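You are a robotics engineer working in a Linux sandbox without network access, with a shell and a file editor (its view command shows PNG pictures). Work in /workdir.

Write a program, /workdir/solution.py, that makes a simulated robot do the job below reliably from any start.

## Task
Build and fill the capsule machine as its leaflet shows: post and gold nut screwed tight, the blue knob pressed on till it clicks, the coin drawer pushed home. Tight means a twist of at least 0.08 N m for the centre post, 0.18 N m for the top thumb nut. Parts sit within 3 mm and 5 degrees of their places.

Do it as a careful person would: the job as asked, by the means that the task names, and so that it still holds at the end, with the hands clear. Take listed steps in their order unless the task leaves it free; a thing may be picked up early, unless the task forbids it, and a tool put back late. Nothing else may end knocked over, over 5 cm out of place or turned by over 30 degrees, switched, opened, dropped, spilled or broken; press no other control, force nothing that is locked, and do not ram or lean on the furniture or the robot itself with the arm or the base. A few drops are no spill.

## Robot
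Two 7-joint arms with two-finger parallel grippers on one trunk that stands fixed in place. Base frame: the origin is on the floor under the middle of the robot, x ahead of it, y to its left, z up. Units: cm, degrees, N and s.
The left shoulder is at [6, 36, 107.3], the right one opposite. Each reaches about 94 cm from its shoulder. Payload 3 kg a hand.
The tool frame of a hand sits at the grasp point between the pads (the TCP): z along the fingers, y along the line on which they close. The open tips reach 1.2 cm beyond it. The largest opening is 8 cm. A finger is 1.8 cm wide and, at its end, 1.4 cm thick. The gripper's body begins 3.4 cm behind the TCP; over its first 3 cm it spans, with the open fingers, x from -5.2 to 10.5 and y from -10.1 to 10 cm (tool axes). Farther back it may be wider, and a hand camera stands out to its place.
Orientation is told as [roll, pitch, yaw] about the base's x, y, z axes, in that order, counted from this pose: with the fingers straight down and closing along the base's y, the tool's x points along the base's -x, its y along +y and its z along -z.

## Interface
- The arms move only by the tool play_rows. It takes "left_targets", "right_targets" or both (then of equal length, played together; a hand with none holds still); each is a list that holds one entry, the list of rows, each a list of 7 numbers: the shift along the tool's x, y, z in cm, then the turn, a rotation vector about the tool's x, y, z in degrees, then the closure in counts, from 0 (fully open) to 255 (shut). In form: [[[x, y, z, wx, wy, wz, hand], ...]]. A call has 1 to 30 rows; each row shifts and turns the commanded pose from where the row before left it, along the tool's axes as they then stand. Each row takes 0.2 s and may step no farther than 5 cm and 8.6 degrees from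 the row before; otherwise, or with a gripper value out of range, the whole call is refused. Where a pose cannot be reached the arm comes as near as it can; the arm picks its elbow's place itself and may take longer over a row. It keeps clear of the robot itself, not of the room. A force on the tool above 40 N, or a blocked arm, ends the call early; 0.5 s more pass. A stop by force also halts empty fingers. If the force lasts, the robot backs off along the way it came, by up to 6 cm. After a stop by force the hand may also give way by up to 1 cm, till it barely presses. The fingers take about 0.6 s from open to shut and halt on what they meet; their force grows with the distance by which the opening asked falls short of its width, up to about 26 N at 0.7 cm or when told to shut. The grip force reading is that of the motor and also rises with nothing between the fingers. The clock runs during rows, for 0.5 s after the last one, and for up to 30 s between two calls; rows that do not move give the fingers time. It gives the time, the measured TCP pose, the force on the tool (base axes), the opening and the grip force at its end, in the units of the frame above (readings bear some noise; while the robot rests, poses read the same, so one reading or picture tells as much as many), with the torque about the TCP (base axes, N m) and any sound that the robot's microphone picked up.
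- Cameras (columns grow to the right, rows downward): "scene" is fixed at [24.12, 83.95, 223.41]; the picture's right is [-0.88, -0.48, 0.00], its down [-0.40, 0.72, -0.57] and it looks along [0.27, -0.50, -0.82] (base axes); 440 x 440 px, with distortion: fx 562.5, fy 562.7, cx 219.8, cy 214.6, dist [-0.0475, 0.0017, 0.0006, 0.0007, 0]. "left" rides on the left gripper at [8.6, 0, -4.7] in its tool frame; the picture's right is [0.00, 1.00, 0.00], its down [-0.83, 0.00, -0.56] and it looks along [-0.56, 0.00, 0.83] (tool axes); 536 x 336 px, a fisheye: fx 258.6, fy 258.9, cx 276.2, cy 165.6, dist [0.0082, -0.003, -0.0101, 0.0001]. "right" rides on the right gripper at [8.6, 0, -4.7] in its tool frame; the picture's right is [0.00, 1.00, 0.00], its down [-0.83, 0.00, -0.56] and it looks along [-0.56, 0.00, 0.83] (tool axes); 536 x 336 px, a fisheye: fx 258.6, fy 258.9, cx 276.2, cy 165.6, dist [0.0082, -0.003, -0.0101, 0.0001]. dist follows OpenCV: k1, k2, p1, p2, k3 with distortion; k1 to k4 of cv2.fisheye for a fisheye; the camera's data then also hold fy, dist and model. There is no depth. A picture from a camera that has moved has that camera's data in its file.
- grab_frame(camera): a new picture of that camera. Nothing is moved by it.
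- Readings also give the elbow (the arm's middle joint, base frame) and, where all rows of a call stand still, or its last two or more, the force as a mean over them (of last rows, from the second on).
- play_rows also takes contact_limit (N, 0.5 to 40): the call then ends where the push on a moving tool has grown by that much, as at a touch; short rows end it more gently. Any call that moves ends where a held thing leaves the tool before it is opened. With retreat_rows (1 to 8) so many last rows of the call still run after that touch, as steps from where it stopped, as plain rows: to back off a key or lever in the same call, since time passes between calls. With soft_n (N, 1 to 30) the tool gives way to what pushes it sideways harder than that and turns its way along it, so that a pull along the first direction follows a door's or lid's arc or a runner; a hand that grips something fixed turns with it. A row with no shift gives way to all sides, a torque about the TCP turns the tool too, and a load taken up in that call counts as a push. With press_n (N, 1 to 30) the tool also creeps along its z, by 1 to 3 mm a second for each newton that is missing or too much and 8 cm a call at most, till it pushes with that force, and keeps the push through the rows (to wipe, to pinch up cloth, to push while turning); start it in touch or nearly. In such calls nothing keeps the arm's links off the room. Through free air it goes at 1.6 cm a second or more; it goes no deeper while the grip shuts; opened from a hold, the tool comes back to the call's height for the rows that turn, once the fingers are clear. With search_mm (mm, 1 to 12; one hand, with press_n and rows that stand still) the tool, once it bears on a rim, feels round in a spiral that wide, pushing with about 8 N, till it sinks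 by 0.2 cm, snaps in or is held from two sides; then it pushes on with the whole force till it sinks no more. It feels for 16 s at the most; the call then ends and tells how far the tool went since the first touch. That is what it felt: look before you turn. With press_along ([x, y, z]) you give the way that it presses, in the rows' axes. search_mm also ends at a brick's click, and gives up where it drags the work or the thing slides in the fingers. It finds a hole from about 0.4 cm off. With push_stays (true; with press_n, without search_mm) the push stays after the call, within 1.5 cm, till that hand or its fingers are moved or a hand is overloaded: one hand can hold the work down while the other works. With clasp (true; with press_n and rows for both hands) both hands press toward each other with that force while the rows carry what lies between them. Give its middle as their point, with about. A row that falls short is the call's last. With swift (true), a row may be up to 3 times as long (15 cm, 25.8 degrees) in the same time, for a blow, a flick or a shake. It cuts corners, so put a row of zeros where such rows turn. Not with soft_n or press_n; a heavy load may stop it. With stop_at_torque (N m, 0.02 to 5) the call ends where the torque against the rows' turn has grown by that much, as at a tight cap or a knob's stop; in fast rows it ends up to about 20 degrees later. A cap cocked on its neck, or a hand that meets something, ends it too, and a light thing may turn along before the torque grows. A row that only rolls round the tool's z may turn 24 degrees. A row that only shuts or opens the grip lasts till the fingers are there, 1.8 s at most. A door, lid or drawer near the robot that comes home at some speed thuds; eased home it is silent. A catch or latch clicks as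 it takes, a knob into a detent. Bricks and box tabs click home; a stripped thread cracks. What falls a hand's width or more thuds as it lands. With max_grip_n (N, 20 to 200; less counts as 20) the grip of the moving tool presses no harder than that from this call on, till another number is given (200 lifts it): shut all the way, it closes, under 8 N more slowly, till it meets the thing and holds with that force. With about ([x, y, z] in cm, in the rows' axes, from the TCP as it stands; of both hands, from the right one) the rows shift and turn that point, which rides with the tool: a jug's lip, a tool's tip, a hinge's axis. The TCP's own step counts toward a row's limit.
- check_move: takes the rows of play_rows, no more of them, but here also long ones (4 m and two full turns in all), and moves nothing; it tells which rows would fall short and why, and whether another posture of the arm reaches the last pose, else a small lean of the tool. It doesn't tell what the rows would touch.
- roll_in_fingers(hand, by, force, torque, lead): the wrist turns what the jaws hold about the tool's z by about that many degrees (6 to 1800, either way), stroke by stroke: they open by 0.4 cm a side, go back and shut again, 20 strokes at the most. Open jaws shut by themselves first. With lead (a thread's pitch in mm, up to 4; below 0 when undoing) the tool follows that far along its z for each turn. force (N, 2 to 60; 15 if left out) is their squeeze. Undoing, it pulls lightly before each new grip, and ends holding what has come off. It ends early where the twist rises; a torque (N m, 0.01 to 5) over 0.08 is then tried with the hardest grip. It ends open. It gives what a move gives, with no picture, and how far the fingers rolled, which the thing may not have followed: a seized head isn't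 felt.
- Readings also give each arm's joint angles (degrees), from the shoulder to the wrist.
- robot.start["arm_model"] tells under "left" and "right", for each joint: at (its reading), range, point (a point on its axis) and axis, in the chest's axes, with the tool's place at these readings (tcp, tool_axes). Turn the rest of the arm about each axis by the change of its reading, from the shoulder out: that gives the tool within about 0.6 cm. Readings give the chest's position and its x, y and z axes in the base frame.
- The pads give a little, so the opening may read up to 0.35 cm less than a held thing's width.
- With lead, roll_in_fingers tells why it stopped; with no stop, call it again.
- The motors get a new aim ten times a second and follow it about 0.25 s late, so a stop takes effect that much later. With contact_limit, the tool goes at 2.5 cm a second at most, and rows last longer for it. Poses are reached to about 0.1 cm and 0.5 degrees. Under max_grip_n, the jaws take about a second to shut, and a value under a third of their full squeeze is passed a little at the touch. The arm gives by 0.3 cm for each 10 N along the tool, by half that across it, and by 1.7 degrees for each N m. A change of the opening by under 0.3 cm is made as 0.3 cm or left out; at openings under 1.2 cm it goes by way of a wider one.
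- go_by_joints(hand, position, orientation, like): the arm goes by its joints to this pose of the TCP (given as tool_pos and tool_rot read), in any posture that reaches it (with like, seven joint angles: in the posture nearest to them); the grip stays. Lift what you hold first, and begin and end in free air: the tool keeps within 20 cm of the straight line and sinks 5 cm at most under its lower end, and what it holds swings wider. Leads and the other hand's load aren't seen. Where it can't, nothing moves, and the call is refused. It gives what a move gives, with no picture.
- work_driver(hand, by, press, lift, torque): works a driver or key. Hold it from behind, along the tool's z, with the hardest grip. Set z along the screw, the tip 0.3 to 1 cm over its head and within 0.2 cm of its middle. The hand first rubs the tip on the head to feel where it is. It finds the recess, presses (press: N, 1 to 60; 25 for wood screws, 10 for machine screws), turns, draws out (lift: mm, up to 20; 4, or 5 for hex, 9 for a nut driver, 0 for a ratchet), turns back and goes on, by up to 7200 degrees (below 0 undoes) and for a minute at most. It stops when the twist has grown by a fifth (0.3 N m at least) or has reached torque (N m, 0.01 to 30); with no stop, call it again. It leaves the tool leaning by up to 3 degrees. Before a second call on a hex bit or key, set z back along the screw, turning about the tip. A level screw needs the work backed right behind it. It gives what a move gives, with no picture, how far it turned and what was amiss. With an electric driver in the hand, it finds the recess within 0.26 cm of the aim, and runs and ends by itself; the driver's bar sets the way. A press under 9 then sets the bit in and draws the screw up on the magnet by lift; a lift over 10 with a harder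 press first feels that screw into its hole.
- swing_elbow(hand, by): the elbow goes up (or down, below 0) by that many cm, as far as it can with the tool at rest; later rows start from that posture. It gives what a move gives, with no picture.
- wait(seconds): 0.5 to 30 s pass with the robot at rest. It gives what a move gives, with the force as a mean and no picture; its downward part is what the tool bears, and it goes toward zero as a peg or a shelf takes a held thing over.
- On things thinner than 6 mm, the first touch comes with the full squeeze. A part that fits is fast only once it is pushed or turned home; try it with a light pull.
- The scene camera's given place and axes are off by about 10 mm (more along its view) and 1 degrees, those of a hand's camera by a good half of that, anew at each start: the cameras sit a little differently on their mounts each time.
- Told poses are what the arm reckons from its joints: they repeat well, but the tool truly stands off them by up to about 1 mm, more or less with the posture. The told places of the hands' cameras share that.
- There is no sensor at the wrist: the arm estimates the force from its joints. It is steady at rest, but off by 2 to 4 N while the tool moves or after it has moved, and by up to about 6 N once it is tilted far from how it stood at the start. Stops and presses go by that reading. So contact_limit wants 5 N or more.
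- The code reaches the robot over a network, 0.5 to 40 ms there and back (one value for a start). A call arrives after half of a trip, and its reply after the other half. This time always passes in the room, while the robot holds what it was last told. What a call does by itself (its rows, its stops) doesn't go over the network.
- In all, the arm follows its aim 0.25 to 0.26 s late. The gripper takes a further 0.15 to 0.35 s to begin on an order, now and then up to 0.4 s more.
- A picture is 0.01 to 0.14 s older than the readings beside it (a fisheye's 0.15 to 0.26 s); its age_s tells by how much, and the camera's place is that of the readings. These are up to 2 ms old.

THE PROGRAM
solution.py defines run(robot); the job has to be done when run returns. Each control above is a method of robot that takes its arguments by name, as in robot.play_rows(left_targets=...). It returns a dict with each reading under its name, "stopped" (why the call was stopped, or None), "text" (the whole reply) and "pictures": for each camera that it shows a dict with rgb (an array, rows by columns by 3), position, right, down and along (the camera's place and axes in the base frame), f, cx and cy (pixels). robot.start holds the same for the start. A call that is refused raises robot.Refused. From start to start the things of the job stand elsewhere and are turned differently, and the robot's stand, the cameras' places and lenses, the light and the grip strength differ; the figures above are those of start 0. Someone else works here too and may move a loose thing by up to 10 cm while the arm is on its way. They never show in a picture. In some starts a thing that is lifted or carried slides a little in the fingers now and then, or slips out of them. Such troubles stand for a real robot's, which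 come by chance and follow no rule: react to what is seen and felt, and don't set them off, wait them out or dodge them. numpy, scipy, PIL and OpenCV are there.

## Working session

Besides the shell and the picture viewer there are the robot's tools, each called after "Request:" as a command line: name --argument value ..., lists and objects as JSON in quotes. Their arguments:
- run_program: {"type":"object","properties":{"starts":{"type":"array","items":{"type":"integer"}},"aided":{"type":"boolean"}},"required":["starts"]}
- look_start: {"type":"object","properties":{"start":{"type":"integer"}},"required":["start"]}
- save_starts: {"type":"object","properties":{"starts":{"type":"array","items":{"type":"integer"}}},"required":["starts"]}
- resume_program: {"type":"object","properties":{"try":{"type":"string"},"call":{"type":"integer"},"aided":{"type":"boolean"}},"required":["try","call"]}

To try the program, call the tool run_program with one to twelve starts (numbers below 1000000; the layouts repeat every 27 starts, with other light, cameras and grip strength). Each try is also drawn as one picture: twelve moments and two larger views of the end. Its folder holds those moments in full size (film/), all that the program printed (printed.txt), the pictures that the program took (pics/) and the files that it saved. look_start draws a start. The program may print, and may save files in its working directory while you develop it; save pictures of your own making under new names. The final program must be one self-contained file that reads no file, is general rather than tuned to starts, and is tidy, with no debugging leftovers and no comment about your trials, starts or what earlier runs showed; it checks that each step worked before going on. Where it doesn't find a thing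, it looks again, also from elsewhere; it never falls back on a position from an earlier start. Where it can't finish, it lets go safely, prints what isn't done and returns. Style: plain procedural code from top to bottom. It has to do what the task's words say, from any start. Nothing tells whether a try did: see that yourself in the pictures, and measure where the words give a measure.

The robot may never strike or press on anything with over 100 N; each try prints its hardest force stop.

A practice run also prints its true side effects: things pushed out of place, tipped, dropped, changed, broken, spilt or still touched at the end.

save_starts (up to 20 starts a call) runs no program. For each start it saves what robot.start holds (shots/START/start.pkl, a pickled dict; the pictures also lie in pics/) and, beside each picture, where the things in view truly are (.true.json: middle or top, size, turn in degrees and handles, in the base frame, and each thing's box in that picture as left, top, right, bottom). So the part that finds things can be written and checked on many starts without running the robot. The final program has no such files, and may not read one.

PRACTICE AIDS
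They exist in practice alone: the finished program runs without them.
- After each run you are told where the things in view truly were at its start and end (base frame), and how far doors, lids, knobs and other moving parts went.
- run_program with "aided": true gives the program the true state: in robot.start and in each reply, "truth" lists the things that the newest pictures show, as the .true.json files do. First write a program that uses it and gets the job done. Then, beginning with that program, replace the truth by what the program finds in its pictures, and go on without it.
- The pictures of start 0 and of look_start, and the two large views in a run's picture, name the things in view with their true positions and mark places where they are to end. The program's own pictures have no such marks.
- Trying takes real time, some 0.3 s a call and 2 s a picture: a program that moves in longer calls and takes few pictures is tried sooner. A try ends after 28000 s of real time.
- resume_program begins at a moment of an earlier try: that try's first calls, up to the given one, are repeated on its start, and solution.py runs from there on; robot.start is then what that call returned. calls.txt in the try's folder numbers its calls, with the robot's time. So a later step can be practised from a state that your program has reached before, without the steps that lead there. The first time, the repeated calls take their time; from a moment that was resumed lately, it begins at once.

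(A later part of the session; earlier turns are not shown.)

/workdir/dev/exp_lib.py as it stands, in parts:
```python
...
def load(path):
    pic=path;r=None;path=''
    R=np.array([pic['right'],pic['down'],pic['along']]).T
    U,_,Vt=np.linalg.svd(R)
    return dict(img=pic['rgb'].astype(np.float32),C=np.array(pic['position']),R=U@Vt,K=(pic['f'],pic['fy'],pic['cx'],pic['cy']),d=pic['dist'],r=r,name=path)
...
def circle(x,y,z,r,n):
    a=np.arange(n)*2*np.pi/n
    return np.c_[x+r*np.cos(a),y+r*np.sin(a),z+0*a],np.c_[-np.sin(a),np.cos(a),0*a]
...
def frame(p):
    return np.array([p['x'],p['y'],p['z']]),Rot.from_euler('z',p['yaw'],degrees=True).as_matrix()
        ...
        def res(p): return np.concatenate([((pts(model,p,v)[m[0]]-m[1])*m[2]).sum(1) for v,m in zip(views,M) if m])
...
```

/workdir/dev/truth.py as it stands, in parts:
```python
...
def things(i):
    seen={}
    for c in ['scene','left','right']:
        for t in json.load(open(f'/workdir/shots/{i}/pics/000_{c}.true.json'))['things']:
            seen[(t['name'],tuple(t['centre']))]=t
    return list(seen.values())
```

View /workdir/pics/m.png

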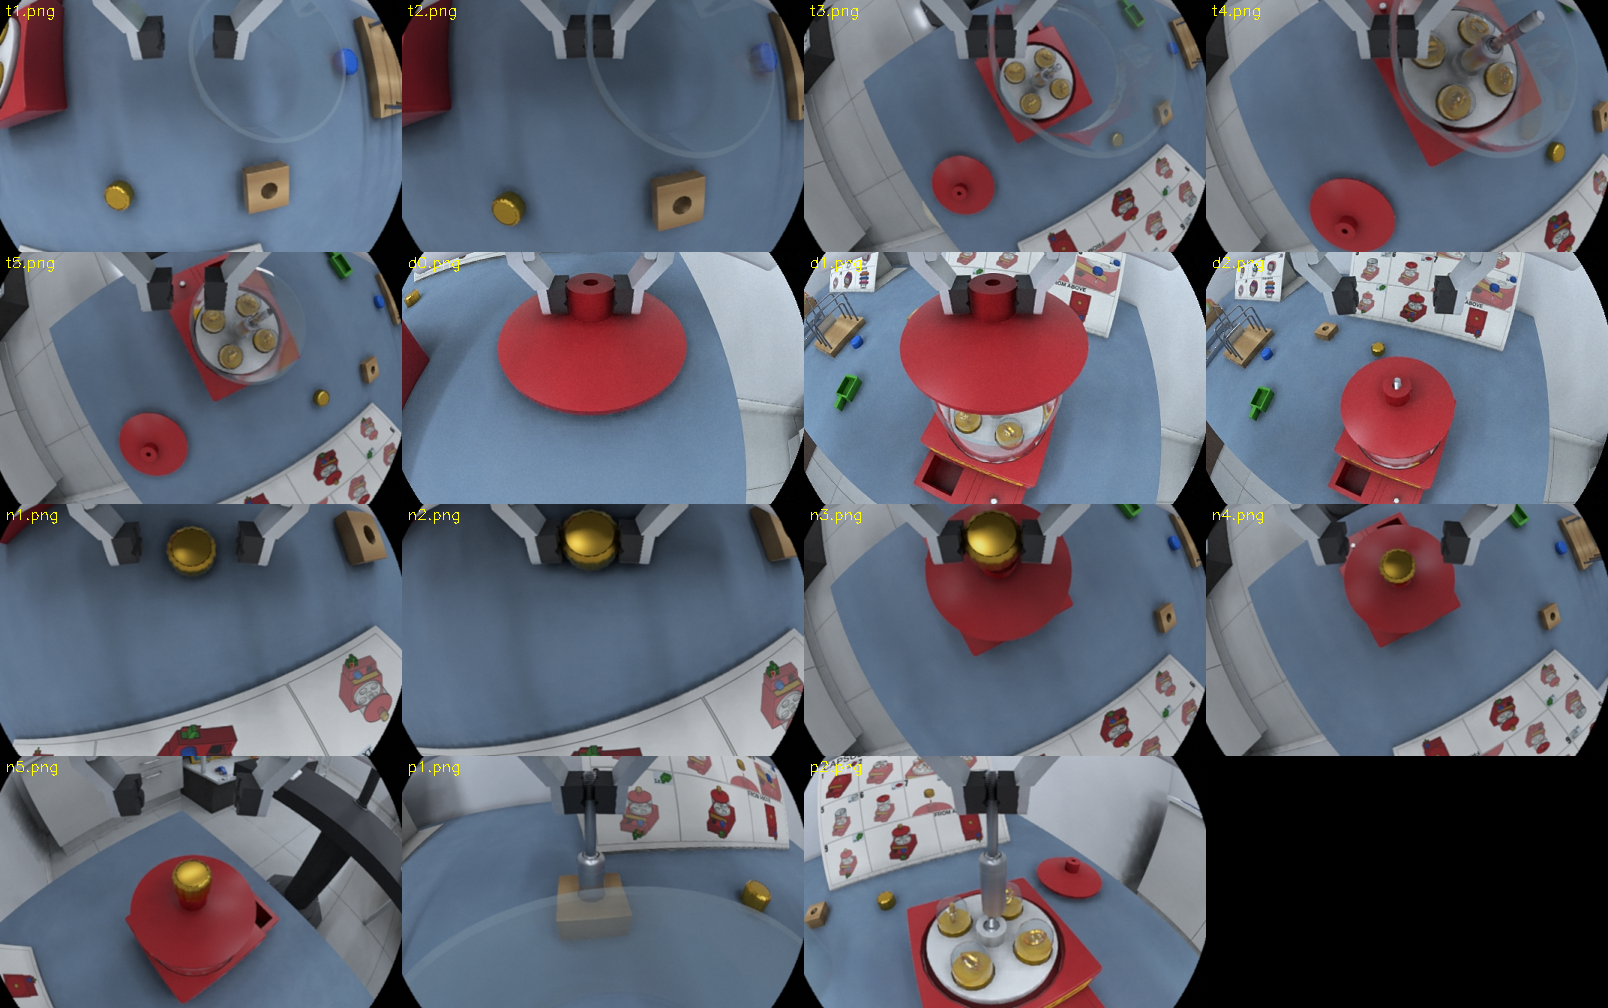

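```bash
mkdir -p /workdir/src; cd /workdir/src; cat > 10_head.py <<'EOF'
"""Builds and fills the capsule machine. Lengths are in cm, angles in degrees.

A thing is a dict with its kind, its place p and its axes R. Its own frame has the origin in the
middle of its underside and z up; the machine's x points from its front to its back.
"""
import cv2
import numpy as np
from scipy.spatial.transform import Rotation

X, Y, Z = np.eye(3)
ZERO = np.zeros(3)
DOWN = np.diag([-1.0, 1.0, -1.0])
SHOULDER = {'left': np.array([6.0, 36.0, 107.3]), 'right': np.array([6.0, -36.0, 107.3])}
LENS = np.array([8.6, 0.0, -4.7])
LENS_AXIS = np.array([-0.563, 0.0, 0.826])


class Unfinished(Exception):
    """The job can't be taken any further."""


def turn(vector):
    return Rotation.from_rotvec(np.array(vector, float), degrees=True).as_matrix()


def turn_of(R):
    return Rotation.from_matrix(R).as_rotvec(degrees=True)


def unit(v):
    return v / (np.linalg.norm(v, axis=-1, keepdims=True) + 1e-12)


def heading(v):
    return np.degrees(np.arctan2(v[1], v[0]))


def wrap(angle, period=360):
    return (angle + period / 2) % period - period / 2


def lean(thing):
    return np.degrees(np.arccos(np.clip(thing['R'][2, 2], -1, 1)))


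def hand_axes(yaw, tilt):
    """The tool's axes with the camera facing yaw and the fingers tilted that way by tilt."""
    return turn(yaw * Z) @ turn(-tilt * Y) @ DOWN


EOF
cat > 20_shapes.py <<'EOF'
# ---------------------------------------------------------------- shapes of the parts and the hand

def box(x0, x1, y0, y1, z0, z1):
    """A solid is its middle, its half sizes and whether it is round about z."""
    low, high = np.array([x0, y0, z0], float), np.array([x1, y1, z1], float)
    return (low + high) / 2, (high - low) / 2, False


def disc(r, z0, z1, x=0, y=0):
    return (*box(x - r, x + r, y - r, y + r, z0, z1)[:2], True)


def line(a, b, step=0.8):
    """An edge is a row of points, each followed by the edge's direction there."""
    a, b = np.array(a, float), np.array(b, float)
    n = max(2, round(np.linalg.norm(b - a) / step))
    share = 0.06 + 0.88 * (np.arange(n) + 0.5) / n
    return np.c_[a + share[:, None] * (b - a), np.tile(unit(b - a), (n, 1))]


def ring(r, z, x=0, y=0):
    a = np.linspace(0, 2 * np.pi, int(12 + 8 * r), endpoint=False)
    return np.c_[x + r * np.cos(a), y + r * np.sin(a), z + 0 * a, -np.sin(a), np.cos(a), 0 * a]


def path(*corners, step=0.8):
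    return np.vstack([line(a, b, step) for a, b in zip(corners, corners[1:])])


def oblong(x0, x1, y0, y1, z, step=0.8):
    return path((x0, y0, z), (x1, y0, z), (x1, y1, z), (x0, y1, z), (x0, y0, z), step=step)


def skin(solid, step=0.4):
    """Points all over a solid's surface."""
    middle, half, is_round = solid
    axes = [np.linspace(-1, 1, int(2 * h / step) + 3) for h in half]
    q = np.stack(np.meshgrid(*axes), -1).reshape(-1, 3)
    q = q[np.abs(q).max(1) == 1]
    if is_round:
        q[:, :2] = unit(q[:, :2]) * np.abs(q[:, :2]).max(1, keepdims=True)
    return middle + q * half


def shape(colour, solids, edges, flanks=()):
    """The flanks are round solids whose sides show as outlines."""
    return {'colour': colour, 'solids': solids, 'edges': np.vstack(edges), 'flanks': flanks,
            'skin': np.vstack([skin(s) for s in solids]),
            'hulls': [skin(s, 2.5 if s[2] else 99) if s[1][0] > 3 or not s[2] else skin(s, 0.8) for s in solids]}


POCKETS = [(2.4, 2.4), (2.4, -2.4), (-2.4, 2.4), (-2.4, -2.4)]
SHAPES = {
    'base': shape(
        'red',
        [box(-6.68, 6.68, -6.65, 6.65, 0, 6.72), box(-11.54, -6.6, -6.18, 6.18, 0, 4.03),
         box(-12.95, -11.5, -5.42, -1.17, 0, 0.25), disc(0.6, 6.7, 8.48), disc(0.3, 8.4, 9.55),
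         disc(0.38, 4, 4.93, -9.36, -3.3)],
        [oblong(-6.68, 6.68, -6.65, 6.65, 6.72), ring(6.0, 6.72), ring(0.38, 4.93, -9.36, -3.3),
         path((-6.68, -6.65, 0), (6.68, -6.65, 0), (6.68, 6.65, 0), (-6.68, 6.65, 0)),
         path((-6.7, -6.18, 4.03), (-11.54, -6.18, 4.03), (-11.54, 6.18, 4.03), (-6.7, 6.18, 4.03)),
         path((-6.7, -6.18, 0), (-11.54, -6.18, 0), (-11.54, -6.18, 4.03)),
         path((-11.54, -1.1, 0), (-11.54, 6.18, 0), (-11.54, 6.18, 4.03)),
         line((-11.54, 6.18, 0), (-6.7, 6.18, 0)),
         path((-11.54, -5.42, 0.25), (-12.95, -5.42, 0.25), (-12.95, -1.17, 0.25), (-11.54, -1.17, 0.25)),
         path((-11.54, -5.4, 0.4), (-11.54, -5.4, 2.45), (-11.54, -1.17, 2.45), (-11.54, -1.17, 0.4)),
         oblong(-10.74, -7.0, 1.33, 5.3, 4.03),
         path(*[(-6.7, y, z) for y, z in ((-5.5, 4.37), (-5.5, 6.4), (5.5, 6.4), (5.5, 4.37), (-5.5, 4.37))])],
        [disc(0.6, 6.8, 8.4), disc(0.3, 8.8, 9.5), disc(0.38, 4.1, 4.9, -9.36, -3.3)]),
    'wheel': shape(
        'white', [disc(5.3, 0, 1.2), disc(1.2, 1.1, 2.5)],
        [ring(5.3, 0), ring(5.3, 1.2), ring(1.2, 2.5), ring(0.62, 2.5)] + [ring(1.5, 1.2, *p) for p in POCKETS],
        [disc(1.2, 1.2, 2.5)]),
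    'capsule': shape(
        'yellow', [disc(1.4, 0, 1.25), disc(1.33, 1.2, 3.5)], [ring(1.4, 0), ring(1.4, 1.25)], [disc(1.4, 0, 1.25)]),
    'holder': shape(
        'wood', [box(-2.2, 2.2, -2.2, 2.2, 0, 2)],
        [oblong(-2.2, 2.2, -2.2, 2.2, z, 0.6) for z in (0, 2)]
        + [line((x, y, 0), (x, y, 2)) for x in (-2.2, 2.2) for y in (-2.2, 2.2)]),
    'post': shape(
        'steel', [disc(0.8, 0, 4.2), disc(0.3, 4.1, 8.9)], [ring(0.8, 0), ring(0.8, 4.1), ring(0.3, 8.9)],
        [disc(0.8, 0, 4.1), disc(0.3, 4.4, 8.9)]),
    'tube': shape('clear', [disc(5.8, 0, 7.2)], [ring(5.8, 7.2), ring(5.5, 7.2)]),
    'lid': shape(
        'red', [disc(6.0, 0.8, 1.15), disc(5.4, 0, 0.9), disc(3.4, 1.1, 1.7), disc(1.3, 1.1, 3.9)],
        [ring(6.0, 0.8), ring(6.0, 1.15), ring(1.3, 3.9), ring(0.38, 3.9)], [disc(1.3, 2.2, 3.9)]),
    'nut': shape('gold', [disc(1.5, 0, 1.6)], [ring(1.5, 0), ring(1.5, 1.6)], [disc(1.5, 0, 1.6)]),
    'knob': shape('blue', [disc(1.6, 0, 1.7)], [ring(1.6, 0), ring(1.6, 1.7)], [disc(1.6, 0, 1.7)]),
    'drawer': shape(
        'green', [box(-1.2, 3.7, -2.03, 2.03, 0, 1.85), box(-3.6, -1.1, -0.57, 0.57, 0.3, 1.7)],
        [oblong(-1.2, 3.7, -2.03, 2.03, z, 0.5) for z in (0, 1.85)]
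        + [oblong(-0.9, 3.3, -1.73, 1.73, 1.85, 0.5),
           path((-1.2, -0.57, 1.7), (-3.6, -0.57, 1.7), (-3.6, 0.57, 1.7), (-1.2, 0.57, 1.7), step=0.5)]),
}
PALM = [box(-2.1, 2.1, -10.2, 10.2, -5, -3.4), box(-2.9, 2.9, -10.2, 10.2, -11.5, -4.8),
        box(-5.3, -2.8, -1.7, 1.7, -8, -4.5), box(7.3, 11.1, -1.5, 1.5, -8, -3.4),
        box(2.8, 9, -1.2, 1.2, -10.5, -7), disc(5, -26, -11), box(-3, 3, -9.5, 0, -16, -11)]


def fingers(opening):
    a = opening / 2
    return [box(-x, x, *sorted((side * y0, side * y1)), z0, z1) for side in (-1, 1)
            for x, y0, y1, z0, z1 in ((0.9, a, a + 1.45, -0.6, 1.2), (1.0, a + 0.2, a + 2.0, -1.5, -0.5),
                                      (1.1, a + 0.3, a + 2.7, -3.5, -1.4))]


def new_thing(kind, p, R=np.eye(3)):
    return {'kind': kind, 'p': np.array(p, float), 'R': R}


def body(thing):
    """A body is a list of solids with the place and axes of their frame."""
    return thing['p'], thing['R'], SHAPES[thing['kind']]['solids']


def surface(thing):
    return SHAPES[thing['kind']]['skin'] @ thing['R'].T + thing['p']


def distance(points, p, R, solids):
    """How far the nearest of the points is from a body; below 0 if it is inside."""
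    q = (points - p) @ R
    least = np.inf
    for middle, half, is_round in solids:
        d = np.abs(q - middle)
        if is_round:
            d = np.c_[np.hypot(d[:, 0], d[:, 1]), d[:, 2]] - half[1:]
        else:
            d = d - half
        least = min(least, (np.linalg.norm(np.maximum(d, 0), axis=1) + np.minimum(d.max(1), 0)).min(initial=np.inf))
    return least


def hidden(points, eye, p, R, solids, grow):
    """Which points a body, grown a little, hides from the eye."""
    q = (points - p) @ R
    ray = (eye - points) @ R + 1e-9
    result = np.zeros(len(q), bool)
    for middle, half, is_round in solids:
        o, half = q - middle, half + grow
        ends = np.stack([(-half - o) / ray, (half - o) / ray])
        enter, leave = ends.min(0).max(1), ends.max(0).min(1)
        if is_round:
            a, b = (ray[:, :2] ** 2).sum(1), (o[:, :2] * ray[:, :2]).sum(1)
            root = np.sqrt(np.maximum(b * b - a * ((o[:, :2] ** 2).sum(1) - half[0] ** 2), 0))
            enter, leave = np.maximum(enter, (-b - root) / a), np.minimum(leave, (-b + root) / a)
        result |= (enter < leave) & (leave > 0) & (enter < 1)
    return result


EOF
cat > 30_vision.py <<'EOF'
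# ---------------------------------------------------------------- pictures

MOUNT = {'left': np.zeros(6), 'right': np.zeros(6)}


def make_view(hand, picture, reading):
    axes = np.array([picture['right'], picture['down'], picture['along']]).T
    return {'hand': hand, 'rgb': picture['rgb'].astype(np.float32), 'told': np.array(picture['position']),
            'axes': Rotation.from_matrix(axes).as_matrix(), 'dist': picture['dist'],
            'focal': np.array([picture['f'], picture['fy']]), 'middle': np.array([picture['cx'], picture['cy']]),
            'fingers': (*tool_pose(hand, reading), fingers(reading[hand + '_width']))}


def tool_pose(hand, reading):
    R = Rotation.from_euler('xyz', reading[hand + '_tool_rot'], degrees=True).as_matrix()
    return np.array(reading[hand + '_tool_pos'], float), R @ DOWN


def camera(view):
    """The camera's true place and axes: the told ones, put right by the error of its mount."""
    mount = MOUNT[view['hand']]
    return view['told'] + view['axes'] @ mount[:3], view['axes'] @ turn(mount[3:])


def lens_factor(view, angle):
    return 1 + sum(k * angle ** (2 * i + 2) for i, k in enumerate(view['dist']))


def project(view, points):
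    eye, axes = camera(view)
    q = (points - eye) @ axes
    angle = np.minimum(np.arctan2(np.hypot(q[..., 0], q[..., 1]), q[..., 2]), 1.4)[..., None]
    return view['middle'] + view['focal'] * unit(q[..., :2]) * angle * lens_factor(view, angle)


def sight(view, pixel):
    """The direction in which a pixel looks."""
    off = (np.asarray(pixel) - view['middle']) / view['focal']
    angle = np.linalg.norm(off)
    for _ in range(5):
        angle = np.linalg.norm(off) / lens_factor(view, angle)
    return camera(view)[1] @ np.r_[unit(off) * np.sin(angle), np.cos(angle)]


def in_picture(view, pixels):
    size = np.array(view['rgb'].shape[1::-1])
    return ((pixels > 3) & (pixels < size - 4)).all(-1) & (np.linalg.norm(pixels - view['middle'], axis=-1) < 258)


def sample(image, pixels):
    pixels = pixels.astype(np.float32)
    return cv2.remap(image, pixels[..., 0], pixels[..., 1], cv2.INTER_CUBIC, borderMode=cv2.BORDER_REPLICATE)


# ---------------------------------------------------------------- fitting shapes to edges

def outline(view, thing, others):
    """The points and directions of those edges of a thing that the view shows."""
    model, eye = SHAPES[thing['kind']], camera(view)[0]
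    edges = [model['edges']]
    for middle, half, _ in model['flanks']:
        to_eye = (eye - thing['p']) @ thing['R'] - middle
        for side in (-1, 1):
            a = np.arctan2(to_eye[1], to_eye[0]) + side * np.arccos(min(1, half[0] / np.hypot(*to_eye[:2])))
            at = middle + half[0] * np.array([np.cos(a), np.sin(a), 0])
            edges.append(line(at - half * Z, at + half * Z, 0.35))
    edges = np.vstack(edges)
    points, along = edges[:, :3] @ thing['R'].T + thing['p'], edges[:, 3:] @ thing['R'].T
    seen = in_picture(view, project(view, points)) & ~hidden(points, eye, *view['fingers'], 0.15)
    for other in [thing] + [t for t in others if t is not thing]:
        if other['kind'] != 'tube':
            solids = body(other)[2][:1] if other is thing and thing['kind'] == 'capsule' else body(other)[2]
            seen &= ~hidden(points, eye, other['p'], other['R'], solids, -0.03)
    return points[seen], along[seen]


def match_edges(view, thing, others, reach):
    """For each point of the outline: the way across it, and how far off and how sure the picture's edge is."""
    points, along = outline(view, thing, others)
    if not len(points):
        return points, np.zeros((0, 2)), np.zeros(0), np.zeros(0)
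    pixels = project(view, points)
    along = unit(project(view, points + 0.01 * along) - pixels)
    across = np.c_[-along[:, 1], along[:, 0]]
    steps = np.arange(-reach - 1.5, reach + 1.6, 0.5)
    strip = pixels[:, None] + steps[:, None] * across[:, None]
    profile = np.mean([sample(view['rgb'], strip + k * along[:, None]) for k in (-1.5, -0.5, 0.5, 1.5)], 0)
    slope = np.linalg.norm(profile[:, 3:] + profile[:, 2:-1] - profile[:, 1:-2] - profile[:, :-3], axis=2) / 2
    steps = (steps[4:-1] + steps[1:-4]) / 2
    before, here, after = slope[:, :-2], slope[:, 1:-1], slope[:, 2:]
    merit = np.sqrt(here) * (here >= after) * (here > before) * np.exp(-(steps / reach) ** 2)
    best = np.arange(len(points)), merit.argmax(1)
    a, b, c = before[best], here[best], after[best]
    offset = steps[best[1]] + np.clip(0.25 * (a - c) / np.minimum(a - 2 * b + c, -1e-6), -0.5, 0.5)
    faint = 0.25 if thing['kind'] == 'tube' else 1
    return points, across, offset, np.clip((b / faint - 4) / 16, 0, 1) * (merit[best] > 0)


def slopes(view, points, across, motions, pivot):
    """How many pixels each motion (a shift, then a turn about the pivot) carries the edges across."""
    pixels = project(view, points)
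    moved = [points + 1e-3 * (m[:3] + np.cross(np.radians(m[3:]), points - pivot)) for m in motions]
    return np.stack([((project(view, q) - pixels) * across).sum(1) * 1e3 for q in moved], 1)


def solve(J, offset, weight, reach, so_far):
    """Robust least squares for the amounts of the motions, each of which is likely to stay within 1."""
    step = np.zeros(J.shape[1])
    for _ in range(8):
        w = weight / (1 + ((J @ step - offset) / (0.25 * reach)) ** 2)
        step = np.linalg.solve((J.T * w) @ J + 0.5 * np.eye(len(step)), (J.T * w) @ offset - 0.5 * so_far)
    return step


def shifted(thing, motion, pivot):
    R = turn(motion[3:])
    return {**thing, 'p': pivot + R @ (thing['p'] - pivot) + motion[:3], 'R': R @ thing['R']}


def shifts(size, *axes):
    return [np.r_[size * a, ZERO] for a in axes]


def turns(size, *axes):
    return [np.r_[ZERO, size * a] for a in axes]


ON_TABLE = shifts(2, X, Y) + turns(15, Z)


def fit(thing, views, others, motions=ON_TABLE, reaches=(6, 4, 2.5, 1.5, 1.5), pivot=None):
    """The thing, moved till its outline lies on the pictures' edges. 'support' is the share that does."""
    pivot = thing['p'] if pivot is None else pivot
    others = [t for t in others if t is not thing]
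    amounts, fitted = np.zeros(len(motions)), thing
    for reach in reaches:
        rows = []
        for view in views:
            points, across, offset, weight = match_edges(view, fitted, others, reach)
            rows.append((slopes(view, points, across, motions, pivot), offset, weight))
        J, offset, weight = (np.concatenate(part) for part in zip(*rows))
        step = solve(J, offset, weight, reach, amounts)
        amounts += step
        fitted = shifted(thing, amounts @ motions, pivot)
    agree = (np.abs(J @ step - offset) < 0.8) & (weight > 0.1)
    return {**fitted, 'support': agree.sum() / max(len(agree), 10), 'seen': len(agree)}


def calibrate(base, views, reaches=(14, 10, 7, 5, 3, 2, 1.5, 1.5)):
    """Finds the errors of the cameras' mounts, and the base's place, from views of the base."""
    hands = sorted({view['hand'] for view in views})
    motions = np.array(ON_TABLE + shifts(2, Z))
    spread = np.array([0.6, 0.6, 0.8, 0.8, 0.8, 0.8])
    for reach in reaches:
        rows = []
        for view in views:
            points, across, offset, weight = match_edges(view, base, [], reach)
            eye, axes = camera(view)
            of_mount = -slopes(view, points, across, shifts(1, *axes.T) + turns(1, *axes.T), eye) * spread
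            J = [slopes(view, points, across, motions, base['p'])] + [of_mount * (h == view['hand']) for h in hands]
            rows.append((np.hstack(J), offset, weight))
        J, offset, weight = (np.concatenate(part) for part in zip(*rows))
        step = solve(J, offset, weight, reach, np.concatenate([np.zeros(4)] + [MOUNT[h] / spread for h in hands]))
        base = shifted(base, step[:4] @ motions, base['p'])
        for hand, change in zip(hands, step[4:].reshape(-1, 6)):
            MOUNT[hand] = MOUNT[hand] + change * spread
    return {**base, 'support': np.mean((np.abs(J @ step - offset) < 0.8) & (weight > 0.1))}


EOF
cat > /workdir/dev/lib.py <<'EOF'
import glob,pickle,sys,time
exec(''.join(open(f).read() for f in sorted(glob.glob('/workdir/src/[0-9]*.py'))))
np.set_printoptions(precision=2,suppress=True,linewidth=160)
def LV(path):
    pic,r,tr=pickle.load(open(path,'rb')); h='left' if path.split('/')[-1][0]=='l' else 'right'
    v=make_view(h,pic,r); v['truth']=tr; v['name']=path; return v
def views(s,run='015'): return [LV(f) for f in sorted(glob.glob(f'/workdir/runs/{run}_start{s}/[lr][0-9].pkl'))]
KIND={'capsule machine base':'base','capsule wheel':'wheel','ring capsule':'capsule','hopper tube':'tube','hopper lid':'lid','coin drawer':'drawer','centre post':'post','top thumb nut':'nut','turn knob':'knob','post holder':'holder'}
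MID={'base':(-3.15,0,4.78),'wheel':(0,0,1.25),'capsule':(0,0,1.73),'tube':(0,0,3.6),'lid':(0,0,1.95),'drawer':(0,0,0.92),'post':(0,0,4.45),'nut':(0,0,0.9),'knob':(0,0,0.9),'holder':(0,0,1)}
def truth_things(lists,flat=True):
    seen={}
    for l in lists:
        for t in l or []:
            if t['name'] in KIND: seen[(t['name'],tuple(t['centre']))]=t
    out=[]
    for t in seen.values():
        k=KIND[t['name']];R=turn((t['yaw']+90)*Z);p=np.array(t['centre'])-R@MID[k]
        if flat: p[2]=74.5 if k=='post' else 74
        out.append(new_thing(k,p,R))
    return out
def draw(v,things,size=480,others=None,full=False,pad=10):
    uv=np.vstack([project(v,outline(v,t,things if others is None else others)[0]) for t in things]+[np.zeros((0,2))])
    if full or not len(uv): c=np.array([268,168.]);s=size/536;H=int(336*s)
    else: c=(uv.min(0)+uv.max(0))/2;s=size/((uv.max(0)-uv.min(0)).max()+2*pad);H=size
    A=np.array([[-s,0,size/2+s*c[0]],[0,-s,H/2+s*c[1]]])
    im=cv2.warpAffine(v['rgb'],A,(size,H),flags=cv2.INTER_CUBIC).clip(0,255).astype(np.uint8)[...,::-1].copy()
    col=(255,0,255) if things and things[0]['kind']=='drawer' else (0,255,0)
    for q in uv@A[:,:2].T+A[:,2]: cv2.circle(im,tuple(np.round(q*16).astype(int)),16,col,-1,cv2.LINE_AA,4)
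    return im
def sheet(ims,cols=4):
    ims=list(ims)
    H=max(i.shape[0] for i in ims);W=max(i.shape[1] for i in ims)
    ims=[cv2.copyMakeBorder(i,0,H-i.shape[0],0,W-i.shape[1],cv2.BORDER_CONSTANT) for i in ims]
    while len(ims)%cols: ims.append(ims[0]*0)
    cv2.imwrite('/workdir/pics/m.png',np.vstack([np.hstack(ims[i:i+cols]) for i in range(0,len(ims),cols)]))
EOF
cat > /workdir/dev/t1.py <<'EOF'
exec(open('/workdir/dev/lib.py').read())
out={}
for s in range(1,13):
    V=views(s);T=truth_things([v['truth'] for v in V]);b=[t for t in T if t['kind']=='base'][0]
    for h in MOUNT: MOUNT[h]=np.zeros(6)
    t0=time.time();res=[]
    for h in MOUNT:
        vs=[v for v in V if v['hand']==h][:5]
        r=calibrate(b,vs);res.append((r['p']-b['p'],round(heading(r['R'][:,0])-heading(b['R'][:,0]),1),round(r['support'],2),MOUNT[h].copy()))
    print(s,*res[0],'|',*res[1],round(time.time()-t0,1))
    out[s]=dict(MOUNT)
pickle.dump(out,open('/workdir/dev/mounts.pkl','wb'))
EOF
cd /workdir; python dev/t1.py
```

```text
1 [ 0.13  0.07 -0.05] 0.2 0.9 [ 0.22 -0.32 -0.36 -0.28  0.41  0.05] | [-0.07 -0.09 -0.15] -0.9 0.92 [-0.54 -0.74  0.92 -0.64 -0.48  0.74] 0.3
2 [ 0.09  0.07 -0.11] 0.0 0.93 [-0.25  0.08  0.91  0.31 -0.43  0.26] | [ 0.04 -0.11 -0.01] -0.0 0.93 [-0.47  0.67  0.33  0.03  0.45 -0.11] 0.3
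3 [-0.25 -0.04 -0.09] 0.0 0.92 [-0.02 -0.94  0.56 -0.24  0.36 -0.16] | [ 0.02 -0.01 -0.  ] -0.7 0.93 [-0.29 -0.57  0.55 -0.56  0.17 -0.11] 0.3
4 [ 0.09 -0.08 -0.05] -0.2 0.93 [ 0.17 -0.09  0.13 -0.44  0.25  0.19] | [-0.06 -0.06 -0.08] -0.4 0.88 [-0.62  0.5   0.79 -0.43 -0.53 -0.61] 0.3
5 [-0.1   0.    0.08] 1.1 0.91 [ 0.29  0.83 -0.23 -0.35  0.91 -0.72] | [0.01 0.   0.07] 0.1 0.9 [-0.03  0.21 -0.45 -0.45 -0.28  0.31] 0.3
6 [-0.12  0.08 -0.18] 0.8 0.89 [-0.31  0.26  1.63 -0.2  -0.14 -0.29] | [ 0.01  0.   -0.07] -0.4 0.92 [ 0.51 -0.41 -0.06 -0.31 -0.11  0.7 ] 0.3
7 [-0.16  0.01 -0.1 ] 0.0 0.87 [-0.82  0.11  0.76  0.73 -0.27 -0.56] | [-0.03  0.11 -0.1 ] 0.6 0.92 [-0.39 -0.58  1.02 -0.6   0.75 -0.69] 0.3
8 [-0.19  0.05 -0.11] 0.6 0.92 [-0.05 -0.05  1.01 -0.13  0.18 -0.85] | [-0.06  0.06  0.02] 0.3 0.94 [ 0.   -0.1   0.65 -0.32  0.1   0.38] 0.3
9 [ 0.19  0.02 -0.06] 0.0 0.91 [-0.56 -0.46 -0.25  0.05  0.84 -0.1 ] | [-0.   -0.09 -0.04] -0.0 0.93 [-0.48 -0.17 -0.72  0.09 -0.07 -0.23] 0.3
10 [ 0.1  -0.08  0.02] 0.2 0.93 [ 0.23 -0.52  0.38 -0.22 -0.08  0.25] | [-0.08 -0.09 -0.02] -0.1 0.92 [-0.11 -0.08 -0.62  0.24 -0.06  0.21] 0.3
11 [ 0.15  0.16 -0.01] 0.2 0.94 [ 0.21  0.2   0.59 -0.04 -0.54 -0.37] | [-0.09  0.02  0.1 ] 1.4 0.84 [-0.15 -0.37  0.23  0.31  1.   -1.61] 0.3
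12 [-0.09 -0.09 -0.04] 0.3 0.9 [ 0.35  0.02  0.7  -0.09  0.31  0.29] | [-0.06  0.13  0.07] 0.3 0.93 [-0.07 -0.67 -0.1  -0.97  0.39  0.25] 0.3
```

```bash
cat > /workdir/dev/t1.py <<'EOF'
exec(open('/workdir/dev/lib.py').read())
out={}
for s in range(1,13):
    V=views(s);T=truth_things([v['truth'] for v in V]);b=[t for t in T if t['kind']=='base'][0]
    for h in MOUNT: MOUNT[h]=np.zeros(6)
    t0=time.time();res=[]
    for h in MOUNT:
        vs=[v for v in V if v['hand']==h]
        r=calibrate(b,vs[:5]);r=calibrate(r,vs,(5,3,2,1.5,1.5,1.5));res.append((r['p']-b['p'],round(heading(r['R'][:,0])-heading(b['R'][:,0]),1),round(r['support'],2),MOUNT[h].copy()))
    print(s,*res[0],'|',*res[1],round(time.time()-t0,1))
    out[s]=dict(MOUNT)
    r=calibrate(r,V,(3,2,1.5,1.5));print('   joint',r['p']-b['p'],round(heading(r['R'][:,0])-heading(b['R'][:,0]),1),round(r['support'],2),MOUNT['left']-out[s]['left'],MOUNT['right']-out[s]['right'])
pickle.dump(out,open('/workdir/dev/mounts.pkl','wb'))
EOF
cd /workdir; python dev/t1.py
```

```text
1 [ 0.11  0.02 -0.08] -0.4 0.88 [ 0.37 -0.29 -0.34 -0.2   0.06  0.5 ] | [-0.06 -0.08 -0.17] -0.5 0.92 [-0.59 -0.71  0.94 -0.56 -0.37  0.46] 0.6
   joint [-0.04 -0.07 -0.18] -0.5 0.75 [-0.08 -0.01  0.09  0.11 -0.07  0.21] [-0.01  0.    0.02 -0.    0.03  0.04]
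2 [ 0.09  0.06 -0.11] -0.1 0.92 [-0.18  0.08  0.9   0.3  -0.59  0.32] | [ 0.05 -0.12 -0.02] -0.2 0.94 [-0.4   0.68  0.36  0.1   0.28 -0.02] 0.6
   joint [ 0.07 -0.07 -0.11] -0.3 0.81 [-0.07 -0.02 -0.03 -0.09  0.01  0.07] [ 0.01 -0.02  0.08  0.02  0.04  0.07]
3 [-0.25 -0.08 -0.1 ] -0.5 0.93 [ 0.1  -0.94  0.56 -0.24  0.09  0.24] | [ 0.02 -0.01 -0.  ] -0.6 0.94 [-0.3  -0.56  0.55 -0.52  0.17 -0.17] 0.5
   joint [-0.02 -0.01  0.06] -0.4 0.75 [ 0.02  0.01 -0.12 -0.3   0.16 -0.27] [ 0.01  0.04 -0.07  0.03 -0.02 -0.16]
4 [ 0.09 -0.09 -0.05] -0.3 0.93 [ 0.17 -0.09  0.12 -0.43  0.25  0.31] | [-0.07 -0.06 -0.06] -0.3 0.88 [-0.67  0.52  0.77 -0.41 -0.42 -0.66] 0.5
   joint [ 0.05 -0.08  0.01] -0.4 0.8 [ 0.01 -0.01 -0.05 -0.08 -0.02  0.07] [-0.12  0.08  0.07 -0.06  0.24  0.16]
5 [-0.1  -0.03  0.07] 0.6 0.92 [ 0.37  0.85 -0.22 -0.3   0.72 -0.26] | [0.01 0.01 0.06] 0.4 0.9 [-0.09  0.24 -0.46 -0.4  -0.15  0.17] 0.5
   joint [-0.07 -0.01  0.11] 0.5 0.85 [ 0.03  0.01 -0.01 -0.03 -0.02 -0.03] [ 0.07  0.1  -0.09  0.22 -0.12 -0.24]
6 [-0.13  0.06 -0.17] 0.5 0.88 [-0.3   0.26  1.62 -0.18 -0.17  0.  ] | [ 0.02  0.03 -0.07] 0.3 0.91 [ 0.33 -0.41 -0.07 -0.3   0.33  0.09] 0.5
   joint [-0.05  0.04 -0.01] 0.5 0.8 [ 0.02  0.15 -0.09  0.   -0.03  0.02] [ 0.05  0.07 -0.09  0.11 -0.08 -0.2 ]
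7 [-0.17  0.01 -0.11] -0.0 0.84 [-0.75  0.11  0.75  0.73 -0.44 -0.59] | [-0.03  0.08 -0.12] -0.2 0.91 [-0.16 -0.59  1.04 -0.6   0.17 -0.06] 0.5
   joint [-0.08  0.07 -0.03] -0.0 0.77 [ 0.06  0.08 -0.04  0.    0.03 -0.06] [ 0.03  0.03 -0.1   0.   -0.06 -0.17]
8 [-0.19  0.04 -0.11] 0.5 0.91 [ 0.03 -0.05  1.   -0.13 -0.03 -0.9 ] | [-0.06  0.07  0.01] 0.4 0.94 [-0.02 -0.09  0.66 -0.28  0.16  0.25] 0.5
   joint [-0.12  0.06  0.01] 0.5 0.82 [-0.    0.12 -0.09  0.03  0.04 -0.02] [ 0.05 -0.01 -0.05  0.01 -0.1  -0.15]
9 [ 0.18  0.03 -0.05] 0.1 0.92 [-0.5  -0.46 -0.28  0.04  0.7  -0.25] | [-0.   -0.09 -0.04] 0.0 0.93 [-0.47 -0.15 -0.72  0.15 -0.08 -0.23] 0.5
   joint [ 0.03 -0.08 -0.11] -0.1 0.81 [-0.15 -0.17 -0.01 -0.15  0.05  0.1 ] [-0.02 -0.02  0.07  0.01  0.03  0.12]
10 [ 0.09 -0.1   0.02] 0.0 0.92 [ 0.29 -0.53  0.38 -0.25 -0.2   0.39] | [-0.08 -0.09 -0.03] -0.2 0.93 [-0.09 -0.06 -0.61  0.29 -0.11  0.25] 0.5
   joint [-0.   -0.1   0.08] -0.2 0.81 [ 0.   -0.11 -0.   -0.24 -0.07  0.15] [-0.05  0.12 -0.07  0.04  0.05  0.05]
11 [0.14 0.15 0.  ] -0.0 0.93 [ 0.31  0.19  0.58 -0.07 -0.78 -0.23] | [-0.05 -0.03  0.05] -0.2 0.78 [ 0.37 -0.28  0.3   0.62 -0.31 -0.35] 0.5
   joint [0.11 0.12 0.04] -0.1 0.73 [-0.    0.05 -0.05  0.06 -0.02  0.07] [-0.1   0.15  0.18  0.08  0.49  0.14]
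12 [-0.09 -0.1  -0.05] 0.3 0.88 [ 0.41  0.01  0.7  -0.09  0.16  0.27] | [-0.06  0.13  0.07] 0.4 0.93 [-0.1  -0.66 -0.11 -0.95  0.47  0.27] 0.5
   joint [-0.05  0.12  0.01] 0.3 0.76 [ 0.26 -0.14  0.07 -0.24 -0.16 -0.14] [-0.01 -0.04  0.06 -0.02  0.01  0.03]
```

```bash
cat > /workdir/dev/t2.py <<'EOF'
exec(open('/workdir/dev/lib.py').read())
V=views(11);T=truth_things([v['truth'] for v in V]);b=[t for t in T if t['kind']=='base'][0]
vs=[v for v in V if v['hand']=='right']
for re in [(14,10,7,5,3,2,1.5,1.5),(14,10,7,7,5,5,4,3,3,2,2,1.5,1.5),(14,10,7,5,3,7,5,4,3,2,1.5,1.5)]:
    MOUNT['right']=np.zeros(6)
    r=calibrate(b,vs,re);print(r['p']-b['p'],r['support'],MOUNT['right'])
    for v in vs:
        f=fit(r,[v],[],shifts(1,X,Y,Z)+turns(2,X,Y,Z));print('   ',f['p']-r['p'],turn_of(f['R']@r['R'].T),round(f['support'],2))
sheet([draw(v,[r],520) for v in vs[:6]],3)
EOF
cd /workdir; python dev/t2.py
```

```text
[-0.05 -0.02  0.05] 0.7796511627906977 [ 0.37 -0.28  0.3   0.61 -0.31 -0.35]
    [ 0.09 -0.19 -0.02] [-0.31 -0.1  -0.47] 0.9
    [-0.12  0.03 -0.06] [ 0.1   0.78 -0.1 ] 0.94
    [-0.01 -0.03 -0.03] [-0.18  0.17 -0.07] 0.94
    [-0.    0.1  -0.02] [ 0.23  0.03 -0.03] 0.93
    [-0.   -0.02 -0.04] [0.33 0.16 0.06] 0.99
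    [ 0.02  0.2  -0.12] [0.28 0.03 0.17] 0.93
    [ 0.    0.01 -0.03] [-0.2   0.14 -0.04] 0.96
[-0.05 -0.02  0.05] 0.7779069767441861 [ 0.37 -0.28  0.3   0.61 -0.31 -0.35]
    [ 0.09 -0.19 -0.02] [-0.3  -0.1  -0.47] 0.89
    [-0.12  0.03 -0.06] [ 0.1   0.78 -0.1 ] 0.94
    [-0.01 -0.03 -0.03] [-0.18  0.17 -0.06] 0.94
    [-0.    0.1  -0.02] [ 0.23  0.03 -0.03] 0.93
    [-0.   -0.02 -0.04] [0.33 0.16 0.06] 0.99
    [ 0.02  0.2  -0.12] [0.28 0.04 0.18] 0.94
    [ 0.    0.01 -0.03] [-0.2   0.15 -0.04] 0.96
[-0.05 -0.02  0.05] 0.7779069767441861 [ 0.37 -0.28  0.3   0.61 -0.31 -0.35]
    [ 0.09 -0.19 -0.02] [-0.3  -0.09 -0.46] 0.89
    [-0.12  0.03 -0.06] [ 0.1   0.78 -0.1 ] 0.94
    [-0.01 -0.03 -0.03] [-0.18  0.17 -0.07] 0.94
    [-0.    0.1  -0.02] [ 0.23  0.03 -0.03] 0.93
    [-0.   -0.02 -0.04] [0.33 0.16 0.06] 0.99
    [ 0.02  0.2  -0.12] [0.28 0.04 0.18] 0.93
    [ 0.    0.01 -0.03] [-0.2   0.14 -0.04] 0.96
```

View /workdir/pics/m.png

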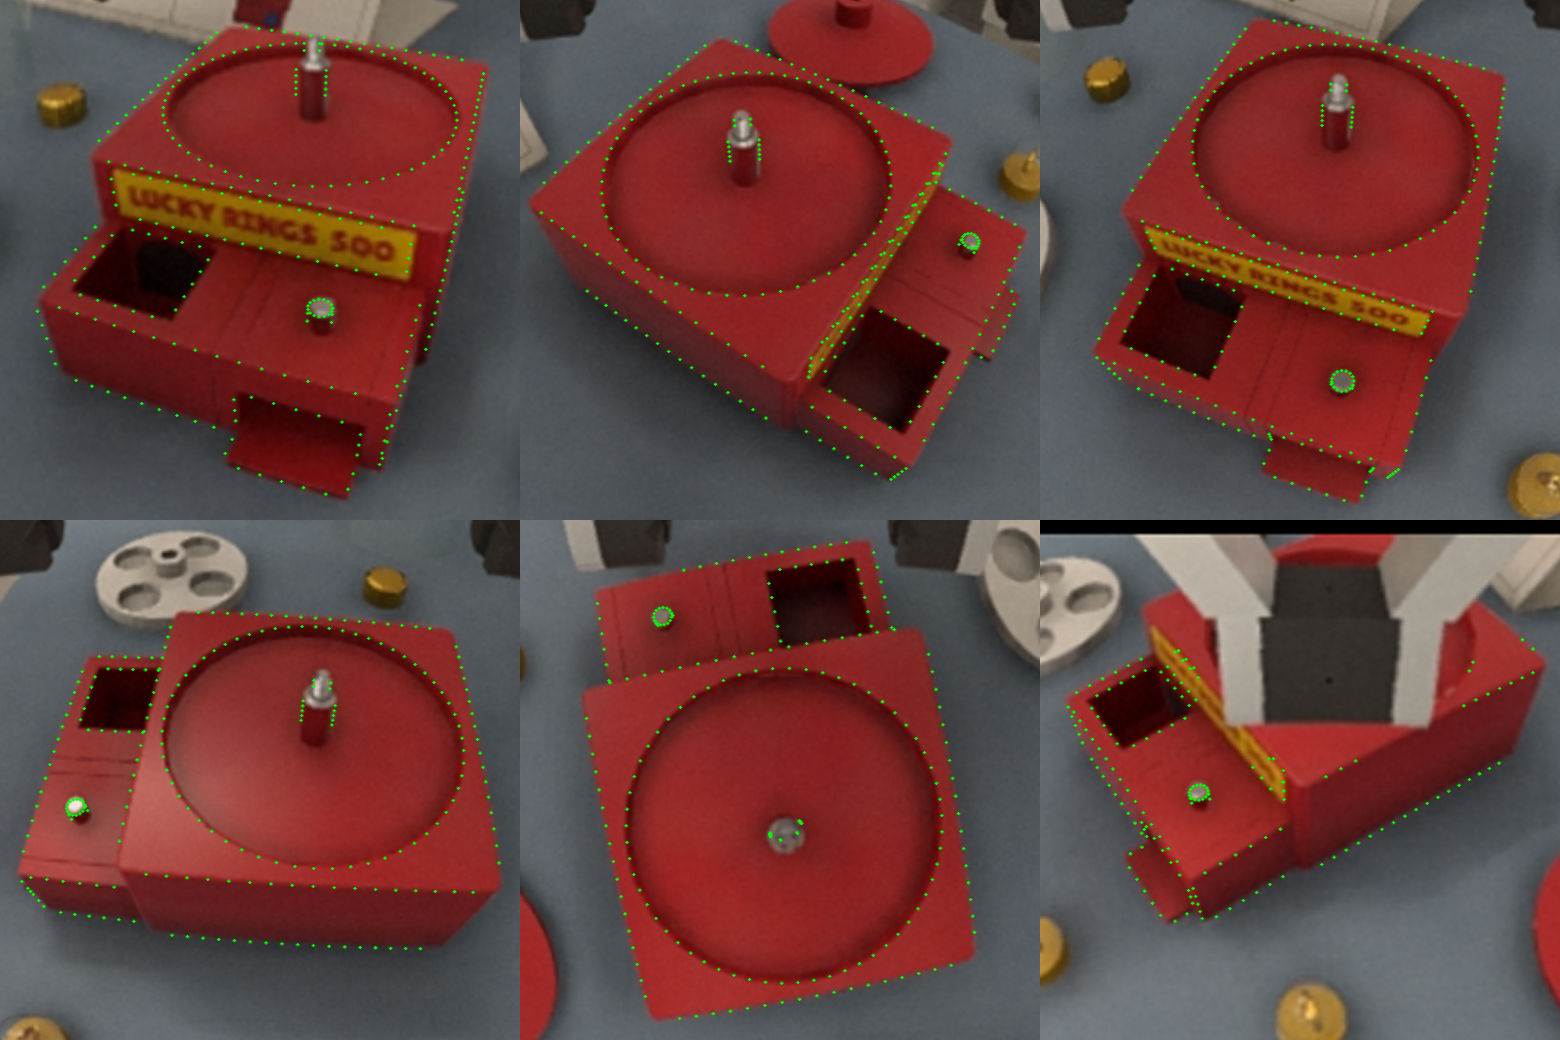

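```bash
cat > /workdir/dev/t3.py <<'EOF'
exec(open('/workdir/dev/lib.py').read())
M=pickle.load(open('/workdir/dev/mounts.pkl','rb'))
def fing(w,q):
    a=w/2;E=[]
    for s in (-1,1):
        P=lambda y,z,x=q['x']:(x,s*(a+y),z)
        E+=[line(P(0.1,q['tip']),P(1.2,q['tip']),0.2),line(P(q['pad'],q['top']),P(q['pad'],q['tip']),0.2),line(P(0.1,q['top']),P(q['pad'],q['top']),0.2),line(P(q['o1'],q['top']),P(q['o0'],q['tip']),0.25)]
    return np.vstack(E)
q=dict(x=0.9,tip=1.2,pad=0.85,top=-0.55,o0=1.35,o1=1.5)
data=[]
for s in range(1,13):
    for f in 'l4 l5 l6 r4 r5 r6'.split():
        p=f'/workdir/runs/015_start{s}/{f}.pkl';v=LV(p);w=pickle.load(open(p,'rb'))[1][v['hand']+'_width'];data.append((s,v,w))
print([d[2] for d in data[:12]])
ims=[]
for s,v,w in data[:3]+data[63:66]:
    MOUNT.update(M[s]);SHAPES['f']=dict(solids=[],edges=fing(w,q),flanks=[])
    p,R,_=v['fingers'];v2=dict(v,fingers=(p,R,[]))
    t=new_thing('f',p,R)
    uv=project(v,fing(w,q)[:,:3]@R.T+p);c=uv[:len(uv)//2].mean(0);sc=6
    A=np.array([[-sc,0,260+sc*c[0]],[0,-sc,260+sc*c[1]]])
    im=cv2.warpAffine(v['rgb'],A,(520,480),flags=cv2.INTER_CUBIC).clip(0,255).astype(np.uint8)[...,::-1].copy()
    for k in uv@A[:,:2].T+A[:,2]: cv2.circle(im,tuple(np.round(k).astype(int)),2,(0,255,0),-1)
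    ims.append(im)
sheet(ims,3)
EOF
cd /workdir; python dev/t3.py
```

```text
[3.99, 0.0, 7.98, 3.99, 0.0, 7.98, 4.01, 0.0, 7.96, 4.01, 0.0, 8.0]
```

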